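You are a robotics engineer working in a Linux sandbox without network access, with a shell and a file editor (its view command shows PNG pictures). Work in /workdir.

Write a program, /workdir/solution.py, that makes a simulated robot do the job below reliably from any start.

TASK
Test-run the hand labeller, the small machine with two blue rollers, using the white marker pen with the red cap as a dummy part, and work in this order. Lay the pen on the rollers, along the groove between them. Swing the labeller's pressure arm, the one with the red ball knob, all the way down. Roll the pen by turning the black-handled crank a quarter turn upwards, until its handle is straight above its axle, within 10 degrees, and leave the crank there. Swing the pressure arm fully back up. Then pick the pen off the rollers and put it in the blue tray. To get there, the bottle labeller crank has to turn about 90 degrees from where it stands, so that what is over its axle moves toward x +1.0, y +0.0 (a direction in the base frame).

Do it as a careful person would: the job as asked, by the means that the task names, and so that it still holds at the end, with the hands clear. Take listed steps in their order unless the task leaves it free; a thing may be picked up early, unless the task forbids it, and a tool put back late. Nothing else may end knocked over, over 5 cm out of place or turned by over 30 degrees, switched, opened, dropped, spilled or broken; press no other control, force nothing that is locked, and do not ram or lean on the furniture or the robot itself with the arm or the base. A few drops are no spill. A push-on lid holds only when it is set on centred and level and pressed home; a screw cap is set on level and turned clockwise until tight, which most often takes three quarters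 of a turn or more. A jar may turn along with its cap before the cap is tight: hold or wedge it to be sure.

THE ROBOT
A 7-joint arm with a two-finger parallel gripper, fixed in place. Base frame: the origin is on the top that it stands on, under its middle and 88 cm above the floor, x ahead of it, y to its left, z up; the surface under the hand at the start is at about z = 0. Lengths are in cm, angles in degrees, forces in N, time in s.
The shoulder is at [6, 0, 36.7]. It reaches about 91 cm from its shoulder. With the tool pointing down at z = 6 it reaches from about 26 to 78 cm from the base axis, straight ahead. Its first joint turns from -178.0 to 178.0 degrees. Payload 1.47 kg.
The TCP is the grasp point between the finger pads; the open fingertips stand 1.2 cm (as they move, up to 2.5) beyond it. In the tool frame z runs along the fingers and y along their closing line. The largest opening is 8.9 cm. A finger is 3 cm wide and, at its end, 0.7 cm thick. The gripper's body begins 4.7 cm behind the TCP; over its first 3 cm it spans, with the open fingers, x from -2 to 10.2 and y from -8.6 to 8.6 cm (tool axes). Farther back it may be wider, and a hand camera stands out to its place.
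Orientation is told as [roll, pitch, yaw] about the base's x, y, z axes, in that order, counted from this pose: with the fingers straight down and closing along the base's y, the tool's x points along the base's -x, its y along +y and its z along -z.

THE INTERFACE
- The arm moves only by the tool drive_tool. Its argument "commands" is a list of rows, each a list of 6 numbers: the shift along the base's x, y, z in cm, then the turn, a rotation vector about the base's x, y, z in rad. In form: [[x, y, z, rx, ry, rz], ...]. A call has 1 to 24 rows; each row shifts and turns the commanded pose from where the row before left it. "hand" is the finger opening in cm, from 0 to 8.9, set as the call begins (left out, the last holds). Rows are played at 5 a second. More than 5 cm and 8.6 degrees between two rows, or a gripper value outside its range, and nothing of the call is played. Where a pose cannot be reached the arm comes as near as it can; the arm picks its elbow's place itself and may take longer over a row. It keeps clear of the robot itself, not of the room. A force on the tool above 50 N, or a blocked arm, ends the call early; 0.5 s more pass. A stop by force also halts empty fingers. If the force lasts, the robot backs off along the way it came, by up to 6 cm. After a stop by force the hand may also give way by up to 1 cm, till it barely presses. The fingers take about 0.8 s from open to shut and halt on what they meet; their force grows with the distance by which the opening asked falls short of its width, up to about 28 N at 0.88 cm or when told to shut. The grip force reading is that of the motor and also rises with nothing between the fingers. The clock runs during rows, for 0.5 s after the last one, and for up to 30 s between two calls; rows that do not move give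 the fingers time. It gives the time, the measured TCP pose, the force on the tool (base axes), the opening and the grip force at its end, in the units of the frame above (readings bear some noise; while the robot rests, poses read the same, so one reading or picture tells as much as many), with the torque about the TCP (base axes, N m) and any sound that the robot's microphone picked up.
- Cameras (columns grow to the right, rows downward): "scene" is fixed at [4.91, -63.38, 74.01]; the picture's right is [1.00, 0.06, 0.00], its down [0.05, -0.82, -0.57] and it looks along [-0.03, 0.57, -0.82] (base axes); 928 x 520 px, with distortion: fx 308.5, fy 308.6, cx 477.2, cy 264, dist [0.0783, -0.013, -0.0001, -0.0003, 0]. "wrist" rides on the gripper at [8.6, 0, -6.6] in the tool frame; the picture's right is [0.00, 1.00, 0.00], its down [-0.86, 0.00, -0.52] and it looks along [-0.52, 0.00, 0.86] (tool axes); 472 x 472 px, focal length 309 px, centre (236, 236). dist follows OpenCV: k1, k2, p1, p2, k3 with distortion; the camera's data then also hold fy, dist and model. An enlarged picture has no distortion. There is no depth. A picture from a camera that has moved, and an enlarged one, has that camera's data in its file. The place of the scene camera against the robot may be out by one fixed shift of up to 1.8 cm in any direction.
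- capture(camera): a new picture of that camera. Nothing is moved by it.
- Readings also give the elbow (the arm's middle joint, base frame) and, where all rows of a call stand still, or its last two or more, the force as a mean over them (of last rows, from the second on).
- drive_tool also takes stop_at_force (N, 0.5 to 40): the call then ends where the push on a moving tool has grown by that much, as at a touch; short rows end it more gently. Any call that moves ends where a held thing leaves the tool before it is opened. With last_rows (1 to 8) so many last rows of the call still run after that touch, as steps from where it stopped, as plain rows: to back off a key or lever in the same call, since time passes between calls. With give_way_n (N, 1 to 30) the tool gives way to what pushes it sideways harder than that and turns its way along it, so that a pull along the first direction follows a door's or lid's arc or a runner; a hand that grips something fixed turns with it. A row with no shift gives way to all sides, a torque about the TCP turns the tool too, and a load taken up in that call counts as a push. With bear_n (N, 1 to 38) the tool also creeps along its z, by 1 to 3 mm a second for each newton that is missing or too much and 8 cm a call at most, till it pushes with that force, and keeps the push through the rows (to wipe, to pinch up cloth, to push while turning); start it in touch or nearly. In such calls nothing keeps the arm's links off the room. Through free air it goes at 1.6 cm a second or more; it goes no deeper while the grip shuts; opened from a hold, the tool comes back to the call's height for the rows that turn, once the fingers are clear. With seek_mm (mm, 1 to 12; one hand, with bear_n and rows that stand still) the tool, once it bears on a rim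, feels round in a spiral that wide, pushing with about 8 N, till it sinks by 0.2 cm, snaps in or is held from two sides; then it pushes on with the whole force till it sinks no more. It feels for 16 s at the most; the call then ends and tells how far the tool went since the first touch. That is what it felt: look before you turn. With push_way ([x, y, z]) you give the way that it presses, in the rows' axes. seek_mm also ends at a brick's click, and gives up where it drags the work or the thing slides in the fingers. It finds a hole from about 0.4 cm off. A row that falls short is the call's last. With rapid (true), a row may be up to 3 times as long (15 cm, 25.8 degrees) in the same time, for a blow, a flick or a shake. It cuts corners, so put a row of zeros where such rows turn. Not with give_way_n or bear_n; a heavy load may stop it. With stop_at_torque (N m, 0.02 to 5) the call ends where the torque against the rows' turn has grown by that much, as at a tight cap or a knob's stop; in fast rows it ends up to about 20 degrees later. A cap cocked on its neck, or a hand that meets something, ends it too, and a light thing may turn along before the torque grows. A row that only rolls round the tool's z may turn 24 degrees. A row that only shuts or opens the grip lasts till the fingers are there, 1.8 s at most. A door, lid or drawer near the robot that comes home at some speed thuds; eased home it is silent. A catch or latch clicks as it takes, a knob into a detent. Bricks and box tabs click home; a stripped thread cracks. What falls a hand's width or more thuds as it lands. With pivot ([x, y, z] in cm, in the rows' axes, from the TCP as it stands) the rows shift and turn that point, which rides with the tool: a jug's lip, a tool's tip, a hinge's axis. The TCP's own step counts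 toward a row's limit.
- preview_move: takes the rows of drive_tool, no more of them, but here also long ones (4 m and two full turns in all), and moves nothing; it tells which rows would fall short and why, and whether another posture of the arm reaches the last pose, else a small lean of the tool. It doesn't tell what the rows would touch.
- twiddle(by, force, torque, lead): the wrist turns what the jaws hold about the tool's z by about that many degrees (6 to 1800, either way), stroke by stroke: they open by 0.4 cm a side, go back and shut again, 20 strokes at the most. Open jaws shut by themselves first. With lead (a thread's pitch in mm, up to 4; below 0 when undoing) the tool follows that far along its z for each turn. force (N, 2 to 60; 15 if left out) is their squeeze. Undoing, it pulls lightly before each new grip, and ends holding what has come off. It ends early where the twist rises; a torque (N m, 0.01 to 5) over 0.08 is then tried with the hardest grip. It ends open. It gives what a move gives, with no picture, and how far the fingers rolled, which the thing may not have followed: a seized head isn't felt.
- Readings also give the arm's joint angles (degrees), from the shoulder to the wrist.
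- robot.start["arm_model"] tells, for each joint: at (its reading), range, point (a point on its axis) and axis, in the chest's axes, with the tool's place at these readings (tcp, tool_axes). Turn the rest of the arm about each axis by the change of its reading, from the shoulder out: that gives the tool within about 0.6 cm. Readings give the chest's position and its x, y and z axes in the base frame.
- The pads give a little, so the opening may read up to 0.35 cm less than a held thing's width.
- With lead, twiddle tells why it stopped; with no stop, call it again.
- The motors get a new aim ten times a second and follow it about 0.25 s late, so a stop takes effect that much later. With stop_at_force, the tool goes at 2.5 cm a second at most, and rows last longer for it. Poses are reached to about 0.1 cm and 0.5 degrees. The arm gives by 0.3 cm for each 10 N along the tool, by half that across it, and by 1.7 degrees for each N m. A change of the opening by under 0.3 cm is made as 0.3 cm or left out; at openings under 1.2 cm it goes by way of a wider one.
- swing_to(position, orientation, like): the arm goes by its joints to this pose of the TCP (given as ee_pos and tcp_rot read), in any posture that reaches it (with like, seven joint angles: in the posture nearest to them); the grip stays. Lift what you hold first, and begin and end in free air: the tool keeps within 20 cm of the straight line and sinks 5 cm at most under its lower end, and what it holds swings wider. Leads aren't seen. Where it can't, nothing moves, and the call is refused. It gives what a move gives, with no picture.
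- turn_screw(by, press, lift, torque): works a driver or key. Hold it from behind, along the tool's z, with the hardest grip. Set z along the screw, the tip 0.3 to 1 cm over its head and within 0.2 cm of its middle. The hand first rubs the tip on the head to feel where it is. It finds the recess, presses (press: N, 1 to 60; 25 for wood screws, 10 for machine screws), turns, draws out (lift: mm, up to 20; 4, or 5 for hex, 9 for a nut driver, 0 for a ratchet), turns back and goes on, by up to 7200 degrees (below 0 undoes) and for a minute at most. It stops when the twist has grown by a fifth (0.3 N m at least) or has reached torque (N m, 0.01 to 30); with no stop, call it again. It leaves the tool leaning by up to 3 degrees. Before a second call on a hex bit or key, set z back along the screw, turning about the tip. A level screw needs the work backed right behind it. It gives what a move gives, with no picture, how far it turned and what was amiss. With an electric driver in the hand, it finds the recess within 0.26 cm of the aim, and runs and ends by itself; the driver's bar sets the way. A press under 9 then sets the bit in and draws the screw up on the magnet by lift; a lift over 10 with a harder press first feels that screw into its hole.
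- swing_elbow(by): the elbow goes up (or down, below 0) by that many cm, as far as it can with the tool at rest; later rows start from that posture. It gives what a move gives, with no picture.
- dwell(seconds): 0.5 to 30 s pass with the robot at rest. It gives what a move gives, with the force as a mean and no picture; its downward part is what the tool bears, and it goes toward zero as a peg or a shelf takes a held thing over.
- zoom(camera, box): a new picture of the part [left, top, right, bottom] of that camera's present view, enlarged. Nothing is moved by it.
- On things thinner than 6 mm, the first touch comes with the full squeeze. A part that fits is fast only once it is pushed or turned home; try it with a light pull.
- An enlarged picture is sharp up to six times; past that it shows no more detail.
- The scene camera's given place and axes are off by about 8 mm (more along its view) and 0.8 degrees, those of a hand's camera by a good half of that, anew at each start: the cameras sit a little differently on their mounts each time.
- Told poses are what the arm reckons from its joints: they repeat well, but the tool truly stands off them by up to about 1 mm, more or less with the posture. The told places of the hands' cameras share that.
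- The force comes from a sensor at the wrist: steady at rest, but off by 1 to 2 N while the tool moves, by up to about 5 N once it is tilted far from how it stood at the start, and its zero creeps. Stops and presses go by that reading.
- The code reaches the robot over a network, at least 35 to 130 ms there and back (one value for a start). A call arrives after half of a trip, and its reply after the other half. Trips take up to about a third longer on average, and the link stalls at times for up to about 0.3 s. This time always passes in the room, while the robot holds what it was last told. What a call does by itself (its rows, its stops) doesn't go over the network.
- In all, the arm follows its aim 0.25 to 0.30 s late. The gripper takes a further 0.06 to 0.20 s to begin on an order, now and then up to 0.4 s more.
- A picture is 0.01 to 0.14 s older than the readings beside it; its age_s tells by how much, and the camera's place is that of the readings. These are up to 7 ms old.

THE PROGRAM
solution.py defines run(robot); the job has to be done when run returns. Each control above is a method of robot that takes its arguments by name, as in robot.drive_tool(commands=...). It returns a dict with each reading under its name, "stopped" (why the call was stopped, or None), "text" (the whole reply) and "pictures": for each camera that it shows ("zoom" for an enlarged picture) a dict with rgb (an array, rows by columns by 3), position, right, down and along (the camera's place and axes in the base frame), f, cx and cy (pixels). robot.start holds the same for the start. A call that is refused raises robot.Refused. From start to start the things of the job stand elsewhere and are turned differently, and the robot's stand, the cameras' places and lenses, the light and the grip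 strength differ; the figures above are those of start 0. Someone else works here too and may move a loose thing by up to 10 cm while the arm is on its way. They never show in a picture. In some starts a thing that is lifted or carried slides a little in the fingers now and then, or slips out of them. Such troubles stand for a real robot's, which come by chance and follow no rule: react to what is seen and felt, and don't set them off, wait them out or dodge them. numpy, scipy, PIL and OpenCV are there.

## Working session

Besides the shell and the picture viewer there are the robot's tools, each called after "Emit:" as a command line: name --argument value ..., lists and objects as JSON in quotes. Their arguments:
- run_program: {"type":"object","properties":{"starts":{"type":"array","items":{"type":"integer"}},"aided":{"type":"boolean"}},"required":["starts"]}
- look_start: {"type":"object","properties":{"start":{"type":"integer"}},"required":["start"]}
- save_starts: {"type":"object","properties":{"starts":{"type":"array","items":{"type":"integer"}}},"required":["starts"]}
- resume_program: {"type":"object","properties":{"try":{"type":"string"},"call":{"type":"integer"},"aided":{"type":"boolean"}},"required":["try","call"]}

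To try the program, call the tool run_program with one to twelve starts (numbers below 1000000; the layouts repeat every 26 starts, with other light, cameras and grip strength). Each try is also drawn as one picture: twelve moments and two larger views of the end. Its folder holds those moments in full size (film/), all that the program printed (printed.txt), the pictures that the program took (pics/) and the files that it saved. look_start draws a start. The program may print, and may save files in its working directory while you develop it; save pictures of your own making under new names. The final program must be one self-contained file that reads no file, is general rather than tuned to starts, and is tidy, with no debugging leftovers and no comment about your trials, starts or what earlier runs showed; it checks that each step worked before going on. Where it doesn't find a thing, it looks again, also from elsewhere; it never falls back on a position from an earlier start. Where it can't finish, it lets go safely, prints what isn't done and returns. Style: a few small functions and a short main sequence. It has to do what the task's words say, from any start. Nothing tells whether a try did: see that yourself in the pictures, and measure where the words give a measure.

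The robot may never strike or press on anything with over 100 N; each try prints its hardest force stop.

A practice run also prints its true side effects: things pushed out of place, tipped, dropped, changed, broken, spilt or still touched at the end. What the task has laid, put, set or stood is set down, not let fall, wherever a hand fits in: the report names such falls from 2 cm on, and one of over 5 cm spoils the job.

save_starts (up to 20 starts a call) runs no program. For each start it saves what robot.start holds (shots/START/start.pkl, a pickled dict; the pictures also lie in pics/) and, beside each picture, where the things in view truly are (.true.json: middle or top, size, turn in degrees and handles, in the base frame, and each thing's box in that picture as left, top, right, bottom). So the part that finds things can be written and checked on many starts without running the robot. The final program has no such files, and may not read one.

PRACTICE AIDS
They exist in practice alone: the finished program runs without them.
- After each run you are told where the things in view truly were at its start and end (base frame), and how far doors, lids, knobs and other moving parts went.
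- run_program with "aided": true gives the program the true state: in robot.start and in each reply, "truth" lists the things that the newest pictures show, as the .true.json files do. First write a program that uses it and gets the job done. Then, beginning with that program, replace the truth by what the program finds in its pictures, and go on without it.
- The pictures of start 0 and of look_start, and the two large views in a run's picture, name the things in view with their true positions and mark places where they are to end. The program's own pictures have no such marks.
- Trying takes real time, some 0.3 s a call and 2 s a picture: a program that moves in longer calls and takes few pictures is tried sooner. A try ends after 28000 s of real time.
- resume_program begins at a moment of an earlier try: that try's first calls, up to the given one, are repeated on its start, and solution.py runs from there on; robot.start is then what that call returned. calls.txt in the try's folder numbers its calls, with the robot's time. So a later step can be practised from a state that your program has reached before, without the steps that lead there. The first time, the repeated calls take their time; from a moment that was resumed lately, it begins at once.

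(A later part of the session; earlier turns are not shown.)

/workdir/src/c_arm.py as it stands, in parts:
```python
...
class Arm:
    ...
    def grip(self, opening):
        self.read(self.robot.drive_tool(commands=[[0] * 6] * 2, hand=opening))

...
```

View /workdir/runs/078_start1000/film.png

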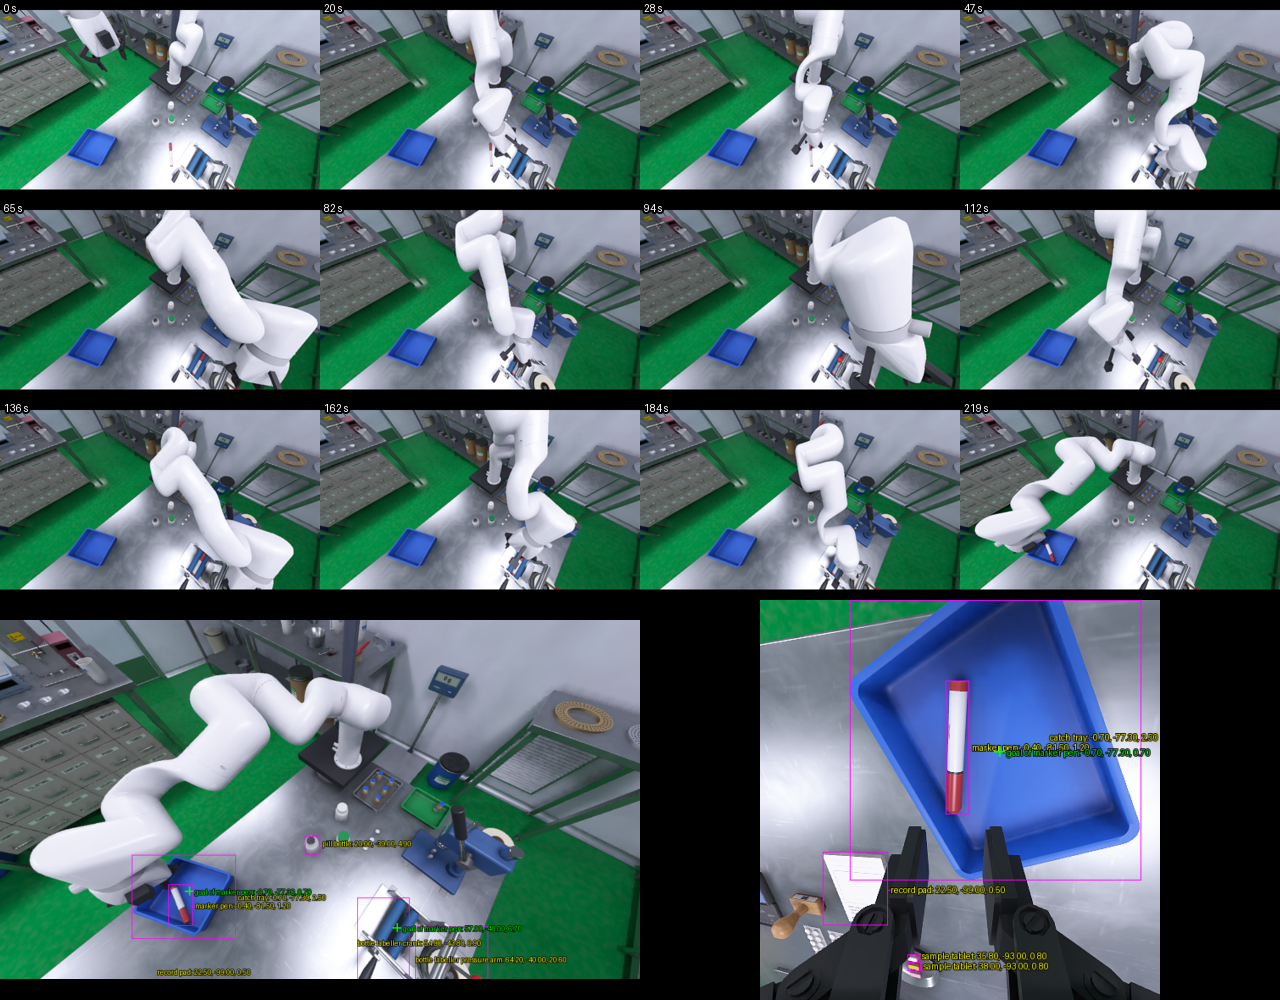

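Emit:
run_program --starts '[1005,1006,1008,1009,1011,1013,1014,1016,1022,1028,1036,1038]'

```text
start 1005: the program ran to its end; ended at 193 s after 113 calls; force stops 0; side effects: none; picture: runs/079_start1005/film.png
truly, at the start (base frame, cm): marker pen middle [40.5, -42.4, 0.9], turned 128.0 degrees; bottle labeller rollers top [57.0, -40.0, 6.7], turned -90.0 degrees; bottle labeller pressure arm middle [64.2, -40.0, 20.6], turned to -0.0 degrees (shut 0.0, open 85.0); bottle labeller crank middle [54.0, -43.8, 6.0], turned to 90.0 degrees (shut 0.0, open 360.0); catch tray middle [19.6, -58.2, 2.5], turned -149.0 degrees; vial crimper lever middle [52.8, -17.4, 30.0], turned to -0.0 degrees (shut 0.0, open 70.0); vial crimper ram middle [54.5, -11.0, 16.6], slid to -0.0 (shut 0.0, open 4.5); bottle cap middle [28.0, -30.0, 9.3], turned -61.0 degrees; bottle cap middle [20.0, -21.0, 9.3], turned 155.0 degrees; desiccant canister middle [36.1, -20.9, 1.0], turned -162.0 degrees; pill bottle middle [28.0, -30.0, 4.9], turned -61.0 degrees; desiccant canister middle [35.8, -16.5, 1.0], turned -107.0 degrees; desiccant canister middle [36.0, -25.4, 1.0], turned 16.0 degrees
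truly, at the end (base frame, cm): marker pen middle [19.6, -58.3, 1.3], turned 33.0 degrees; bottle labeller rollers top [57.0, -40.0, 6.7], turned -90.0 degrees; bottle labeller pressure arm middle [64.2, -40.0, 20.6], turned to 0.0 degrees (shut 0.0, open 85.0); bottle labeller crank middle [54.9, -43.8, 6.9], turned to 181.6 degrees (shut 0.0, open 360.0); catch tray middle [19.6, -58.2, 2.5], turned -149.0 degrees; pill bottle middle [20.0, -39.0, 4.9], turned -40.0 degrees; bottle cap middle [28.0, -30.0, 9.3], turned -61.0 degrees; pill bottle middle [28.0, -30.0, 4.9], turned -61.0 degrees; bottle cap middle [20.0, -21.0, 9.3], turned 155.0 degrees; pill bottle middle [20.0, -21.0, 4.9], turned 155.0 degrees; desiccant canister middle [36.0, -25.4, 1.0], turned 16.0 degrees; sample tablet middle [35.8, -93.0, 0.8], turned -90.0 degrees; sample tablet middle [38.0, -93.0, 0.8], turned -90.0 degrees; sample dish middle [38.0, -93.0, 0.7], turned -90.0 degrees; sample tablet middle [40.2, -93.0, 0.8], turned -90.0 degrees; desiccant canister middle [36.1, -20.9, 1.0], turned -162.0 degrees
truly, parts that move: bottle labeller pressure arm turns from 0 (shut) to 85 (open) degrees: -0 at the start, -0 to 85 on the way, 0 at the end; bottle labeller crank turns from 0 (shut) to 360 (open) degrees: 90 at the start, 90 to 181.6 on the way, 181.6 at the end; vial crimper lever turns from 0 (shut) to 70 (open) degrees: -0 at the start, -0 to -0 on the way, -0 at the end; vial crimper ram slides from 0 (shut) to 45 (open) mm: -0 at the start, -0 to -0 on the way, -0 at the end; bottle labeller idle roller turns from 0 (shut) to 360 (open) degrees: 0 at the start, -242.2 to 0.1 on the way, -163.1 at the end; syrup filler stroke dial turns from 0 (shut) to 180 (open) degrees: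 90 at the start, 90 to 90 on the way, 90 at the end; syrup filler lever turns from 0 (shut) to 60 (open) degrees: -0 at the start, -0 to -0 on the way, -0 at the end
Done: lay the pen on the rollers
Done: swing the pressure arm down
Done: turn the crank
Done: swing the pressure arm up
Done: put the pen in the tray

start 1006: the program ran to its end; ended at 208 s after 118 calls; force stops 0; side effects: none; picture: runs/079_start1006/film.png
truly, at the start (base frame, cm): marker pen middle [40.9, -44.6, 0.9], turned -136.0 degrees; bottle labeller rollers top [57.0, -40.0, 6.7], turned -90.0 degrees; bottle labeller pressure arm middle [64.2, -40.0, 20.6], turned to -0.0 degrees (shut 0.0, open 85.0); bottle labeller crank middle [54.0, -43.8, 6.0], turned to 90.0 degrees (shut 0.0, open 360.0); catch tray middle [14.0, -73.1, 2.5], turned 110.0 degrees; vial crimper lever middle [52.8, -17.4, 30.0], turned to -0.0 degrees (shut 0.0, open 70.0); vial crimper ram middle [54.5, -11.0, 16.6], slid to -0.0 (shut 0.0, open 4.5); bottle cap middle [28.0, -30.0, 9.3], turned -61.0 degrees; bottle cap middle [20.0, -21.0, 9.3], turned 155.0 degrees; pill bottle middle [28.0, -30.0, 4.9], turned -61.0 degrees; desiccant canister middle [36.0, -25.4, 1.0], turned 16.0 degrees; desiccant canister middle [36.1, -20.9, 1.0], turned -162.0 degrees; desiccant canister middle [35.8, -16.5, 1.0], turned -107.0 degrees; pill bottle middle [20.0, -21.0, 4.9], turned 155.0 degrees; bottle labeller idle roller middle [59.1, -40.0, 6.0], turned to 0.0 degrees (shut 0.0, open 360.0)
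truly, at the end (base frame, cm): marker pen middle [10.5, -72.1, 1.4], turned 88.0 degrees; bottle labeller rollers top [57.0, -40.0, 6.7], turned -90.0 degrees; bottle labeller pressure arm middle [64.2, -40.0, 20.6], turned to 0.0 degrees (shut 0.0, open 85.0); bottle labeller crank middle [54.9, -43.8, 6.9], turned to 181.5 degrees (shut 0.0, open 360.0); catch tray middle [14.0, -73.1, 2.5], turned 110.0 degrees; record pad middle [22.5, -99.0, 0.5], turned -87.0 degrees; pill bottle middle [20.0, -39.0, 4.9], turned -40.0 degrees; sample dish middle [38.0, -93.0, 0.7], turned -90.0 degrees; sample tablet middle [40.2, -93.0, 0.8], turned -90.0 degrees
truly, parts that move: bottle labeller pressure arm turns from 0 (shut) to 85 (open) degrees: -0 at the start, -0 to 85 on the way, 0 at the end; bottle labeller crank turns from 0 (shut) to 360 (open) degrees: 90 at the start, 90 to 181.9 on the way, 181.5 at the end; vial crimper lever turns from 0 (shut) to 70 (open) degrees: -0 at the start, -0 to -0 on the way, -0 at the end; vial crimper ram slides from 0 (shut) to 45 (open) mm: -0 at the start, -0 to -0 on the way, -0 at the end; bottle labeller idle roller turns from 0 (shut) to 360 (open) degrees: 0 at the start, -209.5 to 0.4 on the way, -84.4 at the end; syrup filler stroke dial turns from 0 (shut) to 180 (open) degrees: 90 at the start, 90 to 90 on the way, 90 at the end; syrup filler lever turns from 0 (shut) to 60 (open) degrees: -0 at the start, -0 to -0 on the way, -0 at the end
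Done: lay the pen on the rollers
Done: swing the pressure arm down
Done: turn the crank
Done: swing the pressure arm up
Done: put the pen in the tray

start 1008: the program ran to its end; ended at 199 s after 116 calls; force stops 0; side effects: none; picture: runs/079_start1008/film.png
truly, at the start (base frame, cm): marker pen middle [33.5, -43.2, 0.9], turned -26.0 degrees; bottle labeller rollers top [57.0, -40.0, 6.7], turned -90.0 degrees; bottle labeller pressure arm middle [64.2, -40.0, 20.6], turned to -0.0 degrees (shut 0.0, open 85.0); bottle labeller crank middle [54.0, -43.8, 6.0], turned to 90.0 degrees (shut 0.0, open 360.0); catch tray middle [-1.2, -75.0, 2.5], turned -23.0 degrees; vial crimper lever middle [52.8, -17.4, 30.0], turned to -0.0 degrees (shut 0.0, open 70.0); bottle cap middle [28.0, -30.0, 9.3], turned -61.0 degrees; bottle cap middle [20.0, -21.0, 9.3], turned 155.0 degrees; pill bottle middle [28.0, -30.0, 4.9], turned -61.0 degrees; pill bottle middle [20.0, -39.0, 4.9], turned -40.0 degrees; pill bottle middle [20.0, -21.0, 4.9], turned 155.0 degrees; desiccant canister middle [36.0, -25.4, 1.0], turned 16.0 degrees; vial crimper ram middle [54.5, -11.0, 16.6], slid to -0.0 (shut 0.0, open 4.5); desiccant canister middle [36.1, -20.9, 1.0], turned -162.0 degrees
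truly, at the end (base frame, cm): marker pen middle [-0.6, -73.4, 1.3], turned 155.0 degrees; bottle labeller rollers top [57.0, -40.0, 6.7], turned -90.0 degrees; bottle labeller pressure arm middle [64.2, -40.0, 20.6], turned to 0.0 degrees (shut 0.0, open 85.0); bottle labeller crank middle [54.9, -43.8, 6.9], turned to 182.7 degrees (shut 0.0, open 360.0); catch tray middle [-1.2, -75.0, 2.5], turned -23.0 degrees; record pad middle [22.5, -99.0, 0.5], turned -87.0 degrees; pill bottle middle [20.0, -39.0, 4.9], turned -40.0 degrees
truly, parts that move: bottle labeller pressure arm turns from 0 (shut) to 85 (open) degrees: -0 at the start, -0 to 85 on the way, 0 at the end; bottle labeller crank turns from 0 (shut) to 360 (open) degrees: 90 at the start, 90 to 182.7 on the way, 182.7 at the end; vial crimper lever turns from 0 (shut) to 70 (open) degrees: -0 at the start, -0 to -0 on the way, -0 at the end; vial crimper ram slides from 0 (shut) to 45 (open) mm: -0 at the start, -0 to -0 on the way, -0 at the end; bottle labeller idle roller turns from 0 (shut) to 360 (open) degrees: 0 at the start, -246.2 to 0 on the way, -134.3 at the end; syrup filler stroke dial turns from 0 (shut) to 180 (open) degrees: 90 at the start, 90 to 90 on the way, 90 at the end; syrup filler lever turns from 0 (shut) to 60 (open) degrees: -0 at the start, -0 to -0 on the way, -0 at the end
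Done: lay the pen on the rollers
Done: swing the pressure arm down
Done: turn the crank
Done: swing the pressure arm up
Done: put the pen in the tray

start 1009: the program ran to its end; ended at 323 s after 181 calls; force stops 0; side effects: none; picture: runs/079_start1009/film.png
truly, at the start (base frame, cm): marker pen middle [32.2, -46.3, 0.9], turned -91.0 degrees; bottle labeller rollers top [57.0, -40.0, 6.7], turned -90.0 degrees; bottle labeller pressure arm middle [64.2, -40.0, 20.6], turned to -0.0 degrees (shut 0.0, open 85.0); bottle labeller crank middle [54.0, -43.8, 6.0], turned to 90.0 degrees (shut 0.0, open 360.0); catch tray middle [10.1, -79.1, 2.5], turned -20.0 degrees
truly, at the end (base frame, cm): bottle labeller rollers top [57.0, -40.0, 6.7], turned -90.0 degrees; bottle labeller pressure arm middle [64.2, -40.0, 20.6], turned to 0.0 degrees (shut 0.0, open 85.0); bottle labeller crank middle [54.9, -43.8, 6.9], turned to 177.9 degrees (shut 0.0, open 360.0); catch tray middle [10.1, -79.1, 2.5], turned -20.0 degrees
truly, parts that move: bottle labeller pressure arm turns from 0 (shut) to 85 (open) degrees: -0 at the start, -0 to 85 on the way, 0 at the end; bottle labeller crank turns from 0 (shut) to 360 (open) degrees: 90 at the start, 90 to 178.1 on the way, 177.9 at the end; vial crimper lever turns from 0 (shut) to 70 (open) degrees: -0 at the start, -0 to -0 on the way, -0 at the end; vial crimper ram slides from 0 (shut) to 45 (open) mm: -0 at the start, -0 to -0 on the way, -0 at the end; bottle labeller idle roller turns from 0 (shut) to 360 (open) degrees: 0 at the start, -241.8 to 0 on the way, -138 at the end; syrup filler stroke dial turns from 0 (shut) to 180 (open) degrees: 90 at the start, 90 to 90 on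 the way, 90 at the end
Done: lay the pen on the rollers
Done: swing the pressure arm down
Done: turn the crank
Done: swing the pressure arm up
Stopped, as the pen was not found. Not done: put the pen in the tray

start 1011: the program ran to its end; ended at 218 s after 125 calls; force stops 0; side effects: none; picture: runs/079_start1011/film.png
truly, at the start (base frame, cm): marker pen middle [42.4, -46.3, 0.9], turned -102.0 degrees; bottle labeller rollers top [57.0, -40.0, 6.7], turned -90.0 degrees; bottle labeller pressure arm middle [64.2, -40.0, 20.6], turned to -0.0 degrees (shut 0.0, open 85.0); bottle labeller crank middle [54.0, -43.8, 6.0], turned to 90.0 degrees (shut 0.0, open 360.0); catch tray middle [3.8, -74.2, 2.5], turned 45.0 degrees; bottle cap middle [20.0, -21.0, 9.3], turned 155.0 degrees; bottle cap middle [28.0, -30.0, 9.3], turned -61.0 degrees; vial crimper lever middle [52.8, -17.4, 30.0], turned to -0.0 degrees (shut 0.0, open 70.0); pill bottle middle [20.0, -39.0, 4.9], turned -40.0 degrees; pill bottle middle [20.0, -21.0, 4.9], turned 155.0 degrees; pill bottle middle [28.0, -30.0, 4.9], turned -61.0 degrees
truly, at the end (base frame, cm): marker pen middle [8.0, -74.5, 1.2], turned 66.0 degrees; bottle labeller rollers top [57.0, -40.0, 6.7], turned -90.0 degrees; bottle labeller pressure arm middle [64.2, -40.0, 20.6], turned to -0.0 degrees (shut 0.0, open 85.0); bottle labeller crank middle [54.9, -43.8, 6.9], turned to 180.7 degrees (shut 0.0, open 360.0); catch tray middle [3.8, -74.2, 2.5], turned 45.0 degrees; pill bottle middle [20.0, -39.0, 4.9], turned -40.0 degrees
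truly, parts that move: bottle labeller pressure arm turns from 0 (shut) to 85 (open) degrees: -0 at the start, -0 to 85 on the way, -0 at the end; bottle labeller crank turns from 0 (shut) to 360 (open) degrees: 90 at the start, 90 to 180.9 on the way, 180.7 at the end; vial crimper lever turns from 0 (shut) to 70 (open) degrees: -0 at the start, -0 to -0 on the way, -0 at the end; vial crimper ram slides from 0 (shut) to 45 (open) mm: -0 at the start, -0 to -0 on the way, -0 at the end; bottle labeller idle roller turns from 0 (shut) to 360 (open) degrees: 0 at the start, -204 to 0 on the way, -95.2 at the end; syrup filler stroke dial turns from 0 (shut) to 180 (open) degrees: 90 at the start, 90 to 90 on the way, 90 at the end
Done: lay the pen on the rollers
Done: swing the pressure arm down
Done: turn the crank
Done: swing the pressure arm up
Done: put the pen in the tray

start 1013: the program ran to its end; ended at 211 s after 120 calls; force stops 0; side effects: none; picture: runs/079_start1013/film.png
truly, at the start (base frame, cm): marker pen middle [40.1, -42.7, 0.9], turned 15.0 degrees; bottle labeller rollers top [57.0, -40.0, 6.7], turned -90.0 degrees; bottle labeller pressure arm middle [64.2, -40.0, 20.6], turned to -0.0 degrees (shut 0.0, open 85.0); bottle labeller crank middle [54.0, -43.8, 6.0], turned to 90.0 degrees (shut 0.0, open 360.0); catch tray middle [20.8, -66.6, 2.5], turned -156.0 degrees; vial crimper lever middle [52.8, -17.4, 30.0], turned to -0.0 degrees (shut 0.0, open 70.0); vial crimper ram middle [54.5, -11.0, 16.6], slid to -0.0 (shut 0.0, open 4.5); bottle cap middle [28.0, -30.0, 9.3], turned -61.0 degrees; bottle cap middle [20.0, -21.0, 9.3], turned 155.0 degrees; pill bottle middle [28.0, -30.0, 4.9], turned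 -61.0 degrees; desiccant canister middle [36.1, -20.9, 1.0], turned -162.0 degrees; pill bottle middle [20.0, -21.0, 4.9], turned 155.0 degrees; desiccant canister middle [35.8, -16.5, 1.0], turned -107.0 degrees; desiccant canister middle [36.0, -25.4, 1.0], turned 16.0 degrees
truly, at the end (base frame, cm): marker pen middle [20.4, -66.6, 1.4], turned 32.0 degrees; bottle labeller rollers top [57.0, -40.0, 6.7], turned -90.0 degrees; bottle labeller pressure arm middle [64.2, -40.0, 20.6], turned to 0.0 degrees (shut 0.0, open 85.0); bottle labeller crank middle [54.9, -43.8, 6.9], turned to 179.8 degrees (shut 0.0, open 360.0); catch tray middle [20.8, -66.6, 2.5], turned -156.0 degrees; pill bottle middle [20.0, -39.0, 4.9], turned -40.0 degrees; sample dish middle [38.0, -93.0, 0.7], turned -90.0 degrees; record pad middle [22.5, -99.0, 0.5], turned -87.0 degrees; bottle cap middle [28.0, -30.0, 9.3], turned -61.0 degrees; pill bottle middle [28.0, -30.0, 4.9], turned -61.0 degrees
truly, parts that move: bottle labeller pressure arm turns from 0 (shut) to 85 (open) degrees: -0 at the start, -0 to 85 on the way, 0 at the end; bottle labeller crank turns from 0 (shut) to 360 (open) degrees: 90 at the start, 90 to 179.8 on the way, 179.8 at the end; vial crimper lever turns from 0 (shut) to 70 (open) degrees: -0 at the start, -0 to -0 on the way, -0 at the end; vial crimper ram slides from 0 (shut) to 45 (open) mm: -0 at the start, -0 to -0 on the way, -0 at the end; bottle labeller idle roller turns from 0 (shut) to 360 (open) degrees: 0 at the start, -174.5 to 0 on the way, -87.2 at the end; syrup filler stroke dial turns from 0 (shut) to 180 (open) degrees: 90 at the start, 90 to 90 on the way, 90 at the end
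Done: lay the pen on the rollers
Done: swing the pressure arm down
Done: turn the crank
Done: swing the pressure arm up
Done: put the pen in the tray

start 1014: the program ran to its end; ended at 205 s after 118 calls; force stops 0; side effects: none; picture: runs/079_start1014/film.png
truly, at the start (base frame, cm): marker pen middle [40.2, -47.2, 0.9], turned -12.0 degrees; bottle labeller rollers top [57.0, -40.0, 6.7], turned -90.0 degrees; bottle labeller pressure arm middle [64.2, -40.0, 20.6], turned to -0.0 degrees (shut 0.0, open 85.0); bottle labeller crank middle [54.0, -43.8, 6.0], turned to 90.0 degrees (shut 0.0, open 360.0); catch tray middle [6.2, -68.1, 2.5], turned 158.0 degrees
truly, at the end (base frame, cm): marker pen middle [6.1, -68.2, 1.2], turned -20.0 degrees; bottle labeller rollers top [57.0, -40.0, 6.7], turned -90.0 degrees; bottle labeller pressure arm middle [64.2, -40.0, 20.6], turned to -0.0 degrees (shut 0.0, open 85.0); bottle labeller crank middle [54.9, -43.8, 6.9], turned to 179.6 degrees (shut 0.0, open 360.0); catch tray middle [6.2, -68.1, 2.5], turned 158.0 degrees; pill bottle middle [20.0, -39.0, 4.9], turned -40.0 degrees; record pad middle [22.5, -99.0, 0.5], turned -87.0 degrees; sample dish middle [38.0, -93.0, 0.7], turned -90.0 degrees
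truly, parts that move: bottle labeller pressure arm turns from 0 (shut) to 85 (open) degrees: -0 at the start, -0 to 85 on the way, -0 at the end; bottle labeller crank turns from 0 (shut) to 360 (open) degrees: 90 at the start, 90 to 179.6 on the way, 179.6 at the end; vial crimper lever turns from 0 (shut) to 70 (open) degrees: -0 at the start, -0 to -0 on the way, -0 at the end; vial crimper ram slides from 0 (shut) to 45 (open) mm: -0 at the start, -0 to -0 on the way, -0 at the end; bottle labeller idle roller turns from 0 (shut) to 360 (open) degrees: 0 at the start, -231.1 to 0.3 on the way, -148.6 at the end; syrup filler stroke dial turns from 0 (shut) to 180 (open) degrees: 90 at the start, 90 to 90 on the way, 90 at the end
Done: lay the pen on the rollers
Done: swing the pressure arm down
Done: turn the crank
Done: swing the pressure arm up
Done: put the pen in the tray

start 1016: the program ran to its end; ended at 242 s after 130 calls; force stops 0; side effects: none; picture: runs/079_start1016/film.png
truly, at the start (base frame, cm): marker pen middle [46.1, 43.9, 0.9], turned -25.0 degrees; bottle labeller rollers top [40.0, 57.0, 6.7], turned 0.0 degrees; bottle labeller pressure arm middle [40.0, 64.2, 20.6], turned to -0.0 degrees (shut 0.0, open 85.0); bottle labeller crank middle [43.8, 54.0, 6.0], turned to 90.0 degrees (shut 0.0, open 360.0); catch tray middle [85.0, -3.4, 2.5], turned -22.0 degrees; bottle cap middle [21.0, 20.0, 9.3], turned -115.0 degrees
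truly, at the end (base frame, cm): marker pen middle [83.5, -2.7, 1.2], turned 118.0 degrees; bottle labeller rollers top [40.0, 57.0, 6.7], turned 0.0 degrees; bottle labeller pressure arm middle [40.0, 64.2, 20.6], turned to -0.0 degrees (shut 0.0, open 85.0); bottle labeller crank middle [43.8, 54.9, 6.9], turned to 179.8 degrees (shut 0.0, open 360.0); catch tray middle [85.1, -3.4, 2.5], turned -22.0 degrees; record pad middle [99.0, 22.5, 0.5], turned 3.0 degrees; sample tablet middle [93.0, 35.8, 0.8], turned 0.0 degrees; rubber stamp middle [112.0, 27.0, 3.9], turned 0.0 degrees
truly, parts that move: bottle labeller pressure arm turns from 0 (shut) to 85 (open) degrees: -0 at the start, -0 to 85 on the way, -0 at the end; bottle labeller crank turns from 0 (shut) to 360 (open) degrees: 90 at the start, 90 to 179.9 on the way, 179.8 at the end; vial crimper lever turns from 0 (shut) to 70 (open) degrees: -0 at the start, -0 to -0 on the way, -0 at the end; vial crimper ram slides from 0 (shut) to 45 (open) mm: -0 at the start, -0 to -0 on the way, -0 at the end; bottle labeller idle roller turns from 0 (shut) to 360 (open) degrees: 0 at the start, -206.2 to 0.2 on the way, -114.4 at the end; syrup filler stroke dial turns from 0 (shut) to 180 (open) degrees: 90 at the start, 90 to 90 on the way, 90 at the end; syrup filler lever turns from 0 (shut) to 60 (open) degrees: -0 at the start, -0 to -0 on the way, -0 at the end
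Done: lay the pen on the rollers
Done: swing the pressure arm down
Done: turn the crank
Done: swing the pressure arm up
Done: put the pen in the tray

start 1022: the program ran to its end; ended at 231 s after 128 calls; force stops 0; side effects: none; picture: runs/079_start1022/film.png
truly, at the start (base frame, cm): marker pen middle [62.4, 14.0, 0.9], turned -48.0 degrees; bottle labeller rollers top [82.7, 2.1, 6.7], turned -135.0 degrees; bottle labeller pressure arm middle [87.8, -3.0, 20.6], turned to -0.0 degrees (shut 0.0, open 85.0); bottle labeller crank middle [77.9, 1.6, 6.0], turned to 90.0 degrees (shut 0.0, open 360.0); catch tray middle [32.0, 16.1, 2.5], turned -68.0 degrees; thickness gauge plunger middle [40.5, -39.1, 24.4], slid to 4.99 (shut 0.0, open 5.0); thickness gauge data key middle [39.1, -37.6, 15.3], slid to -0.0 (shut 0.0, open 0.3); sample tablet middle [30.3, -20.4, 0.8], turned -135.0 degrees; syrup filler lever middle [60.1, -35.9, 26.6], turned to -0.0 degrees (shut 0.0, open 60.0); sample tablet middle [31.8, -21.9, 0.8], turned -135.0 degrees; sample dish middle [31.8, -21.9, 0.7], turned -135.0 degrees; sample tablet middle [33.4, -23.5, 0.8], turned -135.0 degrees; record pad middle [16.6, -15.2, 0.5], turned -132.0 degrees
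truly, at the end (base frame, cm): marker pen middle [32.5, 15.7, 1.4], turned 101.0 degrees; bottle labeller rollers top [82.7, 2.1, 6.7], turned -135.0 degrees; bottle labeller pressure arm middle [87.8, -3.0, 20.6], turned to -0.0 degrees (shut 0.0, open 85.0); bottle labeller crank middle [78.6, 0.9, 6.9], turned to 181.6 degrees (shut 0.0, open 360.0); catch tray middle [32.0, 16.1, 2.5], turned -68.0 degrees; pill bottle middle [57.3, 29.0, 4.9], turned -85.0 degrees; record pad middle [16.6, -15.2, 0.5], turned -132.0 degrees; bottle cap middle [69.3, 29.7, 9.3], turned -106.0 degrees; pill bottle middle [69.3, 29.7, 4.9], turned -106.0 degrees; sample dish middle [31.8, -21.9, 0.7], turned -135.0 degrees
truly, parts that move: bottle labeller pressure arm turns from 0 (shut) to 85 (open) degrees: -0 at the start, -0 to 85 on the way, -0 at the end; bottle labeller crank turns from 0 (shut) to 360 (open) degrees: 90 at the start, 90 to 181.6 on the way, 181.6 at the end; thickness gauge plunger slides from 0 (shut) to 50 (open) mm: 49.9 at the start, 49.9 to 49.9 on the way, 49.9 at the end; thickness gauge data key slides from 0 (shut) to 3 (open) mm: -0 at the start, -0 to -0 on the way, -0 at the end; syrup filler lever turns from 0 (shut) to 60 (open) degrees: -0 at the start, -0 to -0 on the way, -0 at the end; vial crimper lever turns from 0 (shut) to 70 (open) degrees: -0 at the start, -0 to -0 on the way, -0 at the end; bottle labeller idle roller turns from 0 (shut) to 360 (open) degrees: 0 at the start, -261.7 to 0 on the way, -180.3 at the end; vial crimper ram slides from 0 (shut) to 45 (open) mm: -0 at the start, -0 to -0 on the way, -0 at the end
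Done: lay the pen on the rollers
Done: swing the pressure arm down
Done: turn the crank
Done: swing the pressure arm up
Done: put the pen in the tray

start 1028: the program ran to its end; ended at 233 s after 129 calls; force stops 0; side effects: none; picture: runs/079_start1028/film.png
truly, at the start (base frame, cm): marker pen middle [36.1, -41.7, 0.9], turned -32.0 degrees; bottle labeller rollers top [57.0, -40.0, 6.7], turned -90.0 degrees; bottle labeller pressure arm middle [64.2, -40.0, 20.6], turned to -0.0 degrees (shut 0.0, open 85.0); bottle labeller crank middle [54.0, -43.8, 6.0], turned to 90.0 degrees (shut 0.0, open 360.0); catch tray middle [26.4, -72.4, 2.5], turned -107.0 degrees; pill bottle middle [20.0, -39.0, 4.9], turned -40.0 degrees; bottle cap middle [28.0, -30.0, 9.3], turned -61.0 degrees; bottle cap middle [20.0, -21.0, 9.3], turned 155.0 degrees
truly, at the end (base frame, cm): marker pen middle [25.4, -70.7, 1.2], turned 47.0 degrees; bottle labeller rollers top [57.0, -40.0, 6.7], turned -90.0 degrees; bottle labeller pressure arm middle [64.2, -40.0, 20.6], turned to 0.0 degrees (shut 0.0, open 85.0); bottle labeller crank middle [54.9, -43.8, 6.9], turned to 180.1 degrees (shut 0.0, open 360.0); catch tray middle [26.4, -72.4, 2.5], turned -107.0 degrees; sample tablet middle [35.8, -93.0, 0.8], turned -90.0 degrees; sample tablet middle [38.0, -93.0, 0.8], turned -90.0 degrees; sample dish middle [38.0, -93.0, 0.7], turned -90.0 degrees; sample tablet middle [40.2, -93.0, 0.8], turned -90.0 degrees; record pad middle [22.5, -99.0, 0.5], turned -87.0 degrees; pill bottle middle [20.0, -39.0, 4.9], turned -40.0 degrees; bottle cap middle [28.0, -30.0, 9.3], turned -61.0 degrees; pill bottle middle [28.0, -30.0, 4.9], turned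 -61.0 degrees; rubber stamp middle [27.0, -112.0, 3.9], turned -90.0 degrees
truly, parts that move: bottle labeller pressure arm turns from 0 (shut) to 85 (open) degrees: -0 at the start, -0 to 85 on the way, 0 at the end; bottle labeller crank turns from 0 (shut) to 360 (open) degrees: 90 at the start, 90 to 180.2 on the way, 180.1 at the end; vial crimper lever turns from 0 (shut) to 70 (open) degrees: -0 at the start, -0 to -0 on the way, -0 at the end; vial crimper ram slides from 0 (shut) to 45 (open) mm: -0 at the start, -0 to -0 on the way, -0 at the end; bottle labeller idle roller turns from 0 (shut) to 360 (open) degrees: 0 at the start, -236.3 to 0 on the way, -137 at the end; syrup filler stroke dial turns from 0 (shut) to 180 (open) degrees: 90 at the start, 90 to 90 on the way, 90 at the end
Done: lay the pen on the rollers
Done: swing the pressure arm down
Done: turn the crank
Done: swing the pressure arm up
Done: put the pen in the tray

start 1036: the program ran to its end; ended at 215 s after 125 calls; force stops 0; side effects: none; picture: runs/079_start1036/film.png
truly, at the start (base frame, cm): marker pen middle [31.9, -45.4, 0.9], turned -134.0 degrees; bottle labeller rollers top [57.0, -40.0, 6.7], turned -90.0 degrees; bottle labeller pressure arm middle [64.2, -40.0, 20.6], turned to -0.0 degrees (shut 0.0, open 85.0); bottle labeller crank middle [54.0, -43.8, 6.0], turned to 90.0 degrees (shut 0.0, open 360.0); catch tray middle [13.1, -75.5, 2.5], turned 63.0 degrees; vial crimper lever middle [52.8, -17.4, 30.0], turned to -0.0 degrees (shut 0.0, open 70.0); vial crimper ram middle [54.5, -11.0, 16.6], slid to -0.0 (shut 0.0, open 4.5); bottle cap middle [28.0, -30.0, 9.3], turned -61.0 degrees; bottle cap middle [20.0, -21.0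, 9.3], turned 155.0 degrees; desiccant canister middle [35.8, -16.5, 1.0], turned -107.0 degrees; desiccant canister middle [36.1, -20.9, 1.0], turned -162.0 degrees; pill bottle middle [28.0, -30.0, 4.9], turned -61.0 degrees; desiccant canister middle [36.0, -25.4, 1.0], turned 16.0 degrees; pill bottle middle [20.0, -21.0, 4.9], turned 155.0 degrees; uncrimped vial middle [27.3, -4.8, 3.2], turned -159.0 degrees
truly, at the end (base frame, cm): marker pen middle [12.3, -73.6, 1.4], turned 44.0 degrees; bottle labeller rollers top [57.0, -40.0, 6.7], turned -90.0 degrees; bottle labeller pressure arm middle [64.2, -40.0, 20.6], turned to 0.0 degrees (shut 0.0, open 85.0); bottle labeller crank middle [54.9, -43.8, 6.9], turned to 181.5 degrees (shut 0.0, open 360.0); catch tray middle [13.1, -75.5, 2.5], turned 63.0 degrees; record pad middle [22.5, -99.0, 0.5], turned -87.0 degrees; sample dish middle [38.0, -93.0, 0.7], turned -90.0 degrees; pill bottle middle [20.0, -39.0, 4.9], turned -40.0 degrees
truly, parts that move: bottle labeller pressure arm turns from 0 (shut) to 85 (open) degrees: -0 at the start, -0 to 85 on the way, 0 at the end; bottle labeller crank turns from 0 (shut) to 360 (open) degrees: 90 at the start, 90 to 181.5 on the way, 181.5 at the end; vial crimper lever turns from 0 (shut) to 70 (open) degrees: -0 at the start, -0 to -0 on the way, -0 at the end; vial crimper ram slides from 0 (shut) to 45 (open) mm: -0 at the start, -0 to -0 on the way, -0 at the end; bottle labeller idle roller turns from 0 (shut) to 360 (open) degrees: 0 at the start, -200 to 0.6 on the way, -122.2 at the end; syrup filler stroke dial turns from 0 (shut) to 180 (open) degrees: 90 at the start, 90 to 90 on the way, 90 at the end
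Done: lay the pen on the rollers
Done: swing the pressure arm down
Done: turn the crank
Done: swing the pressure arm up
Done: put the pen in the tray

start 1038: the program ran to its end; ended at 267 s after 149 calls; force stops 0; side effects: none; picture: runs/079_start1038/film.png
truly, at the start (base frame, cm): marker pen middle [40.1, 56.5, 0.9], turned -172.0 degrees; bottle labeller rollers top [57.0, 60.0, 6.7], turned -90.0 degrees; bottle labeller pressure arm middle [64.2, 60.0, 20.6], turned to -0.0 degrees (shut 0.0, open 85.0); bottle labeller crank middle [54.0, 56.2, 6.0], turned to 90.0 degrees (shut 0.0, open 360.0); catch tray middle [4.7, 34.7, 2.5], turned 47.0 degrees; syrup filler lever middle [67.9, 17.1, 26.6], turned to -0.0 degrees (shut 0.0, open 60.0); thickness gauge plunger middle [56.3, 1.0, 24.4], slid to 4.99 (shut 0.0, open 5.0); thickness gauge data key middle [54.2, 1.0, 15.3], slid to -0.0 (shut 0.0, open 0.3)
truly, at the end (base frame, cm): marker pen middle [4.7, 34.6, 1.3], turned -128.0 degrees; bottle labeller rollers top [57.0, 60.0, 6.7], turned -90.0 degrees; bottle labeller pressure arm middle [64.2, 60.0, 20.6], turned to 0.4 degrees (shut 0.0, open 85.0); bottle labeller crank middle [54.9, 56.2, 6.9], turned to 179.1 degrees (shut 0.0, open 360.0); catch tray middle [4.7, 34.7, 2.5], turned 47.0 degrees; pill bottle middle [20.0, 61.0, 4.9], turned -40.0 degrees; record pad middle [22.5, 1.0, 0.5], turned -87.0 degrees
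truly, parts that move: bottle labeller pressure arm turns from 0 (shut) to 85 (open) degrees: -0 at the start, -0 to 85 on the way, 0.4 at the end; bottle labeller crank turns from 0 (shut) to 360 (open) degrees: 90 at the start, 90 to 179.2 on the way, 179.1 at the end; syrup filler lever turns from 0 (shut) to 60 (open) degrees: -0 at the start, -0 to -0 on the way, -0 at the end; thickness gauge plunger slides from 0 (shut) to 50 (open) mm: 49.9 at the start, 49.9 to 49.9 on the way, 49.9 at the end; thickness gauge data key slides from 0 (shut) to 3 (open) mm: -0 at the start, -0 to -0 on the way, -0 at the end; bottle labeller idle roller turns from 0 (shut) to 360 (open) degrees: 0 at the start, -184.8 to 37.3 on the way, -108.8 at the end; syrup filler stroke dial turns from 0 (shut) to 180 (open) degrees: 90 at the start, 90 to 90 on the way, 90 at the end
Done: lay the pen on the rollers
Done: swing the pressure arm down
Done: turn the crank
Done: swing the pressure arm up
Done: put the pen in the tray
```

```bash
cd /workdir && ls runs/078_start997 runs/078_start997/pics | head -70; cat runs/078_start997/printed.txt; tr '\n' ';' < runs/078_start997/calls.txt | sed 's/drive_tool/d/g; s/capture/C/g; s/ s / /g'; echo; echo; tr '\n' ';' < runs/078_start995/calls.txt | sed 's/drive_tool/d/g; s/capture/C/g; s/ s / /g'
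```

```text
runs/078_start997:
calls.txt
film
film.png
pics
printed.txt
solution.py

runs/078_start997/pics:
000_scene.json
000_scene.png
000_wrist.json
000_wrist.png
001_wrist.json
001_wrist.png
010_wrist.json
010_wrist.png
012_wrist.json
012_wrist.png
015_wrist.json
015_wrist.png
016_wrist.json
016_wrist.png
017_scene.json
017_scene.png
021_wrist.json
021_wrist.png
025_wrist.json
025_wrist.png
028_wrist.json
028_wrist.png
036_wrist.json
036_wrist.png
042_wrist.json
042_wrist.png
051_wrist.json
051_wrist.png
067_wrist.json
067_wrist.png
074_wrist.json
074_wrist.png
084_wrist.json
084_wrist.png
093_wrist.json
093_wrist.png
109_wrist.json
109_wrist.png
115_wrist.json
115_wrist.png
116_scene.json
116_scene.png
118_wrist.json
118_wrist.png
123_wrist.json
123_wrist.png
129_wrist.json
129_wrist.png
135_wrist.json
135_wrist.png
141_wrist.json
141_wrist.png
150_wrist.json
150_wrist.png
152_wrist.json
152_wrist.png
154_wrist.json
154_wrist.png
157_wrist.json
157_wrist.png
162_wrist.json
Done: lay the pen on the rollers
Done: swing the pressure arm down
Done: turn the crank
Done: swing the pressure arm up
Done: put the pen in the tray
1 0.1 C;2 2.9 d;3 6.5 d;4 7.8 swing_to;5 8.8 swing_to;6 9.9 swing_to;7 12.2 d;8 12.2 C;9 16.3 d;10 16.4 C;11 20.9 d;12 20.9 C;13 21.4 C;14 22.0 C;15 23.7 swing_elbow;16 27.9 d;17 28.0 C;18 34.0 d;19 34.9 d;20 35.0 C;21 39.9 d;22 39.9 C;23 42.1 d;24 43.5 d;25 45.5 d;26 50.8 d;27 53.6 d;28 53.7 C;29 55.0 d;30 57.1 d;31 58.6 d;32 60.0 d;33 60.1 C;34 62.8 d;35 64.8 d;36 66.1 swing_to;37 67.5 swing_to;38 68.7 swing_to;39 70.5 d;40 70.6 C;41 72.9 d;42 74.3 d;43 77.4 d;44 80.0 d;45 82.5 d;46 84.5 d;47 86.6 d;48 87.8 d;49 89.6 d;50 91.3 d;51 92.9 d;52 93.0 C;53 95.1 d;54 96.6 swing_to;55 97.8 swing_to;56 99.3 swing_to;57 102.5 d;58 102.6 C;59 104.7 d;60 106.1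 d;61 110.8 d;62 111.8 d;63 112.8 d;64 114.3 d;65 115.9 d;66 116.0 C;67 117.5 d;68 119.9 d;69 121.4 swing_to;70 122.8 swing_to;71 124.4 swing_to;72 126.4 d;73 126.5 C;74 128.8 d;75 130.4 d;76 133.5 d;77 135.7 d;78 138.2 d;79 140.8 d;80 142.8 d;81 144.1 d;82 145.3 d;83 146.9 d;84 148.4 d;85 150.0 d;86 150.1 C;87 152.2 d;88 153.7 swing_to;89 155.5 swing_to;90 156.7 swing_to;91 156.8 C;92 157.0 C;93 162.5 d;94 162.6 C;95 168.3 d;96 170.2 d;97 172.2 d;98 172.3 C;99 173.9 d;100 179.3 d;101 180.8 d;102 181.8 d;103 181.9 C;104 183.6 d;105 189.1 d;106 190.6 d;107 191.6 d;108 191.7 C;109 193.4 d;110 198.8 d;111 200.3 d;112 201.3 d;113 201.4 C;114 203.7 d;115 205.1 d;116 206.8 d;117 209.0 d;118 212.4 d;119 214.1 d;120 215.7 d;121 215.8 C;122 218.1 d;123 218.2 C;124 220.8 d;125 220.9 C;126 226.0 d;127 226.0 C;128 228.2 d;129 229.6 d;130 231.6 d;131 233.9 d;132 234.0 C;133 234.2 C;134 235.8 d;135 237.6 d;136 239.8 d;137 241.0 d;138 243.5 d;139 243.6 C;

1 0.1 C;2 2.7 d;3 5.2 d;4 6.5 swing_to;5 7.6 swing_to;6 8.8 swing_to;7 11.1 d;8 11.2 C;9 15.0 d;10 15.1 C;11 19.6 d;12 19.7 C;13 20.1 C;14 21.6 swing_elbow;15 25.9 d;16 26.0 C;17 32.2 d;18 32.3 C;19 37.2 d;20 37.2 C;21 39.6 d;22 41.0 d;23 43.1 d;24 48.1 d;25 51.0 d;26 51.1 C;27 52.4 d;28 54.8 d;29 56.3 d;30 57.7 d;31 57.8 C;32 60.5 d;33 62.5 d;34 63.9 swing_to;35 65.2 swing_to;36 66.4 swing_to;37 68.3 d;38 68.4 C;39 70.7 d;40 72.2 d;41 75.2 d;42 78.0 d;43 80.8 d;44 83.2 d;45 84.8 d;46 86.1 d;47 87.9 d;48 89.3 d;49 91.0 d;50 91.1 C;51 93.2 d;52 94.7 swing_to;53 95.9 swing_to;54 97.4 swing_to;55 100.6 d;56 100.7 C;57 102.8 d;58 104.2 d;59 109.1 d;60 110.3 d;61 111.4 d;62 112.8 d;63 114.4 d;64 114.5 C;65 116.0 d;66 118.5 d;67 120.0 swing_to;68 121.3 swing_to;69 122.9 swing_to;70 124.9 d;71 125.0 C;72 127.3 d;73 128.9 d;74 132.0 d;75 134.4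 d;76 137.1 d;77 139.7 d;78 141.2 d;79 142.4 d;80 143.8 d;81 145.3 d;82 146.9 d;83 147.0 C;84 148.9 d;85 150.3 swing_to;86 152.1 swing_to;87 153.3 swing_to;88 153.4 C;89 157.9 d;90 157.9 C;91 162.5 d;92 164.3 d;93 166.4 d;94 166.5 C;95 168.1 d;96 173.5 d;97 175.0 d;98 176.0 d;99 176.1 C;100 178.6 d;101 180.2 d;102 181.8 d;103 184.1 d;104 188.7 d;105 188.8 C;106 189.0 C;107 190.6 d;108 192.3 d;109 194.2 d;110 195.7 d;111 198.1 d;112 198.2 C;
```

View /workdir/runs/079_start1009/film.png

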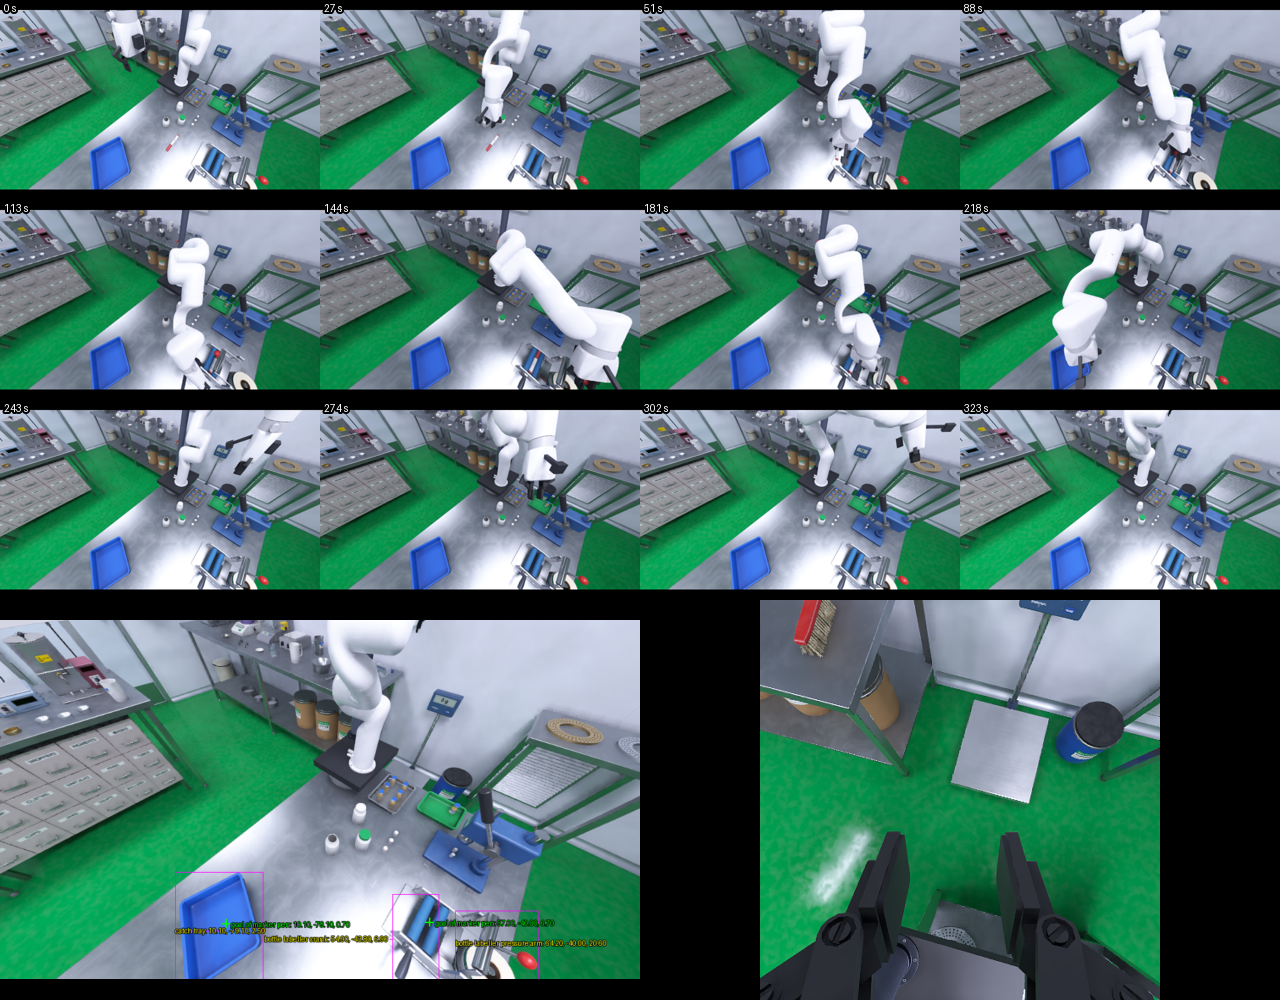

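```bash
cd /workdir && tr '\n' ';' < runs/079_start1009/calls.txt | sed 's/drive_tool/d/g; s/capture/C/g; s/ s / /g'; echo; ls runs/079_start1009/pics/*.png | xargs -n1 basename | tr '\n' ' '; ls dev
```

```text
1 0.1 C;2 3.4 d;3 6.0 d;4 7.3 swing_to;5 8.4 swing_to;6 9.6 swing_to;7 11.8 d;8 11.9 C;9 15.7 d;10 15.8 C;11 20.3 d;12 20.4 C;13 20.9 C;14 22.3 swing_elbow;15 26.6 d;16 26.6 C;17 32.6 d;18 34.7 d;19 34.8 C;20 39.9 d;21 40.0 C;22 42.1 d;23 43.5 d;24 45.5 d;25 51.0 d;26 52.6 d;27 55.4 d;28 55.5 C;29 56.8 d;30 58.9 d;31 60.3 d;32 61.8 d;33 61.9 C;34 64.6 d;35 66.6 d;36 68.1 swing_to;37 69.5 swing_to;38 70.8 swing_to;39 72.7 d;40 72.8 C;41 75.0 d;42 76.7 d;43 79.7 d;44 82.8 d;45 85.6 d;46 88.2 d;47 89.5 d;48 91.1 d;49 93.2 d;50 94.8 d;51 94.9 C;52 97.0 d;53 98.5 swing_to;54 99.8 swing_to;55 101.2 swing_to;56 104.6 d;57 104.7 C;58 106.8 d;59 108.2 d;60 112.8 d;61 114.1 d;62 115.3 d;63 116.7 d;64 118.4 d;65 118.5 C;66 120.0 d;67 122.4 d;68 123.9 swing_to;69 125.2 swing_to;70 126.8 swing_to;71 128.9 d;72 128.9 C;73 131.2 d;74 132.8 d;75 135.9 d;76 138.5 d;77 141.4 d;78 144.0 d;79 145.2 d;80 146.7 d;81 148.1 d;82 149.8 d;83 149.8 C;84 151.7 d;85 153.2 swing_to;86 154.9 swing_to;87 156.1 swing_to;88 156.2 C;89 156.4 C;90 162.1 d;91 162.9 d;92 163.0 C;93 168.7 d;94 169.6 d;95 171.4 d;96 173.4 d;97 173.5 C;98 175.2 d;99 180.7 d;100 182.1 d;101 183.2 d;102 183.3 C;103 184.9 d;104 190.3 d;105 191.8 d;106 192.8 d;107 192.9 C;108 194.5 d;109 200.0 d;110 201.4 d;111 202.4 d;112 202.5 C;113 204.8 d;114 206.3 d;115 207.9 d;116 210.1 d;117 214.9 d;118 216.3 d;119 217.8 d;120 217.9 C;121 218.1 C;122 223.9 d;123 224.9 d;124 225.0 C;125 226.2 swing_elbow;126 230.2 d;127 230.3 C;128 231.7 swing_elbow;129 235.1 d;130 235.2 C;131 235.7 C;132 238.6 d;133 238.7 C;134 239.0 C;135 242.6 d;136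 242.9 C;137 243.1 C;138 248.0 d;139 248.3 C;140 248.9 C;141 254.6 d;142 254.7 C;143 254.8 C;144 258.2 d;145 258.3 C;146 258.5 C;147 261.4 d;148 261.5 C;149 261.7 C;150 264.4 d;151 264.6 C;152 264.8 C;153 270.6 d;154 272.9 d;155 272.9 C;156 273.6 C;157 278.3 d;158 278.4 C;159 278.8 C;160 284.5 d;161 284.6 C;162 285.2 C;163 291.1 d;164 292.5 d;165 292.6 C;166 292.8 C;167 299.4 d;168 301.6 d;169 301.7 C;170 301.9 C;171 306.6 d;172 306.6 C;173 306.8 C;174 311.4 d;175 311.6 C;176 311.7 C;177 317.1 d;178 317.2 C;179 317.4 C;180 319.2 d;181 323.3 d;
000_scene.png 000_wrist.png 001_wrist.png 010_wrist.png 012_wrist.png 015_wrist.png 016_wrist.png 020_wrist.png 024_wrist.png 027_wrist.png 036_wrist.png 042_wrist.png 051_wrist.png 066_wrist.png 073_wrist.png 083_wrist.png 092_wrist.png 105_wrist.png 111_wrist.png 112_scene.png 115_wrist.png 121_wrist.png 127_wrist.png 133_wrist.png 139_wrist.png 148_wrist.png 149_scene.png 152_wrist.png 156_wrist.png 159_wrist.png 160_scene.png 162_wrist.png 163_scene.png 165_wrist.png 166_scene.png 168_wrist.png 169_scene.png 171_wrist.png 172_scene.png 174_wrist.png 175_scene.png 177_wrist.png 178_scene.png 180_wrist.png 181_scene.png 184_wrist.png 185_scene.png 187_wrist.png 188_scene.png 190_wrist.png 191_scene.png 194_wrist.png 195_scene.png 198_wrist.png 199_scene.png 201_wrist.png 202_scene.png 204_wrist.png 205_scene.png 207_wrist.png 208_scene.png base.py
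crop.py
data.py
g.py
geo.py
h.py
kn.py
load.py
m
mos.py
pv.py
quiet.py
rep.py
sub.py
t1.py
t10.py
t11.py
t12.py
t13.py
t2.py
t3.py
t4.py
t5.py
t6.py
t7.py
t8.py
t9.py
x.py
```

```bash
cd /workdir && python - <<'E'
from PIL import Image, ImageDraw
d='runs/079_start1009/pics/'
names=['139_wrist','148_wrist','152_wrist','156_wrist','159_wrist','162_wrist']
im=Image.new('RGB',(472*3,472*2+520))
for i,n in enumerate(names):
    a=Image.open(d+n+'.png').convert('RGB'); ImageDraw.Draw(a).text((4,4),n,fill=(255,255,0)); im.paste(a,(472*(i%3),472*(i//3)))
im.paste(Image.open(d+'149_scene.png').convert('RGB'),(0,944))
im.paste(Image.open(d+'160_scene.png').convert('RGB').crop((200,200,688,520)),(928,944))
im.save('dev/m/f1009.png')
E
```

```text
(no output)
```

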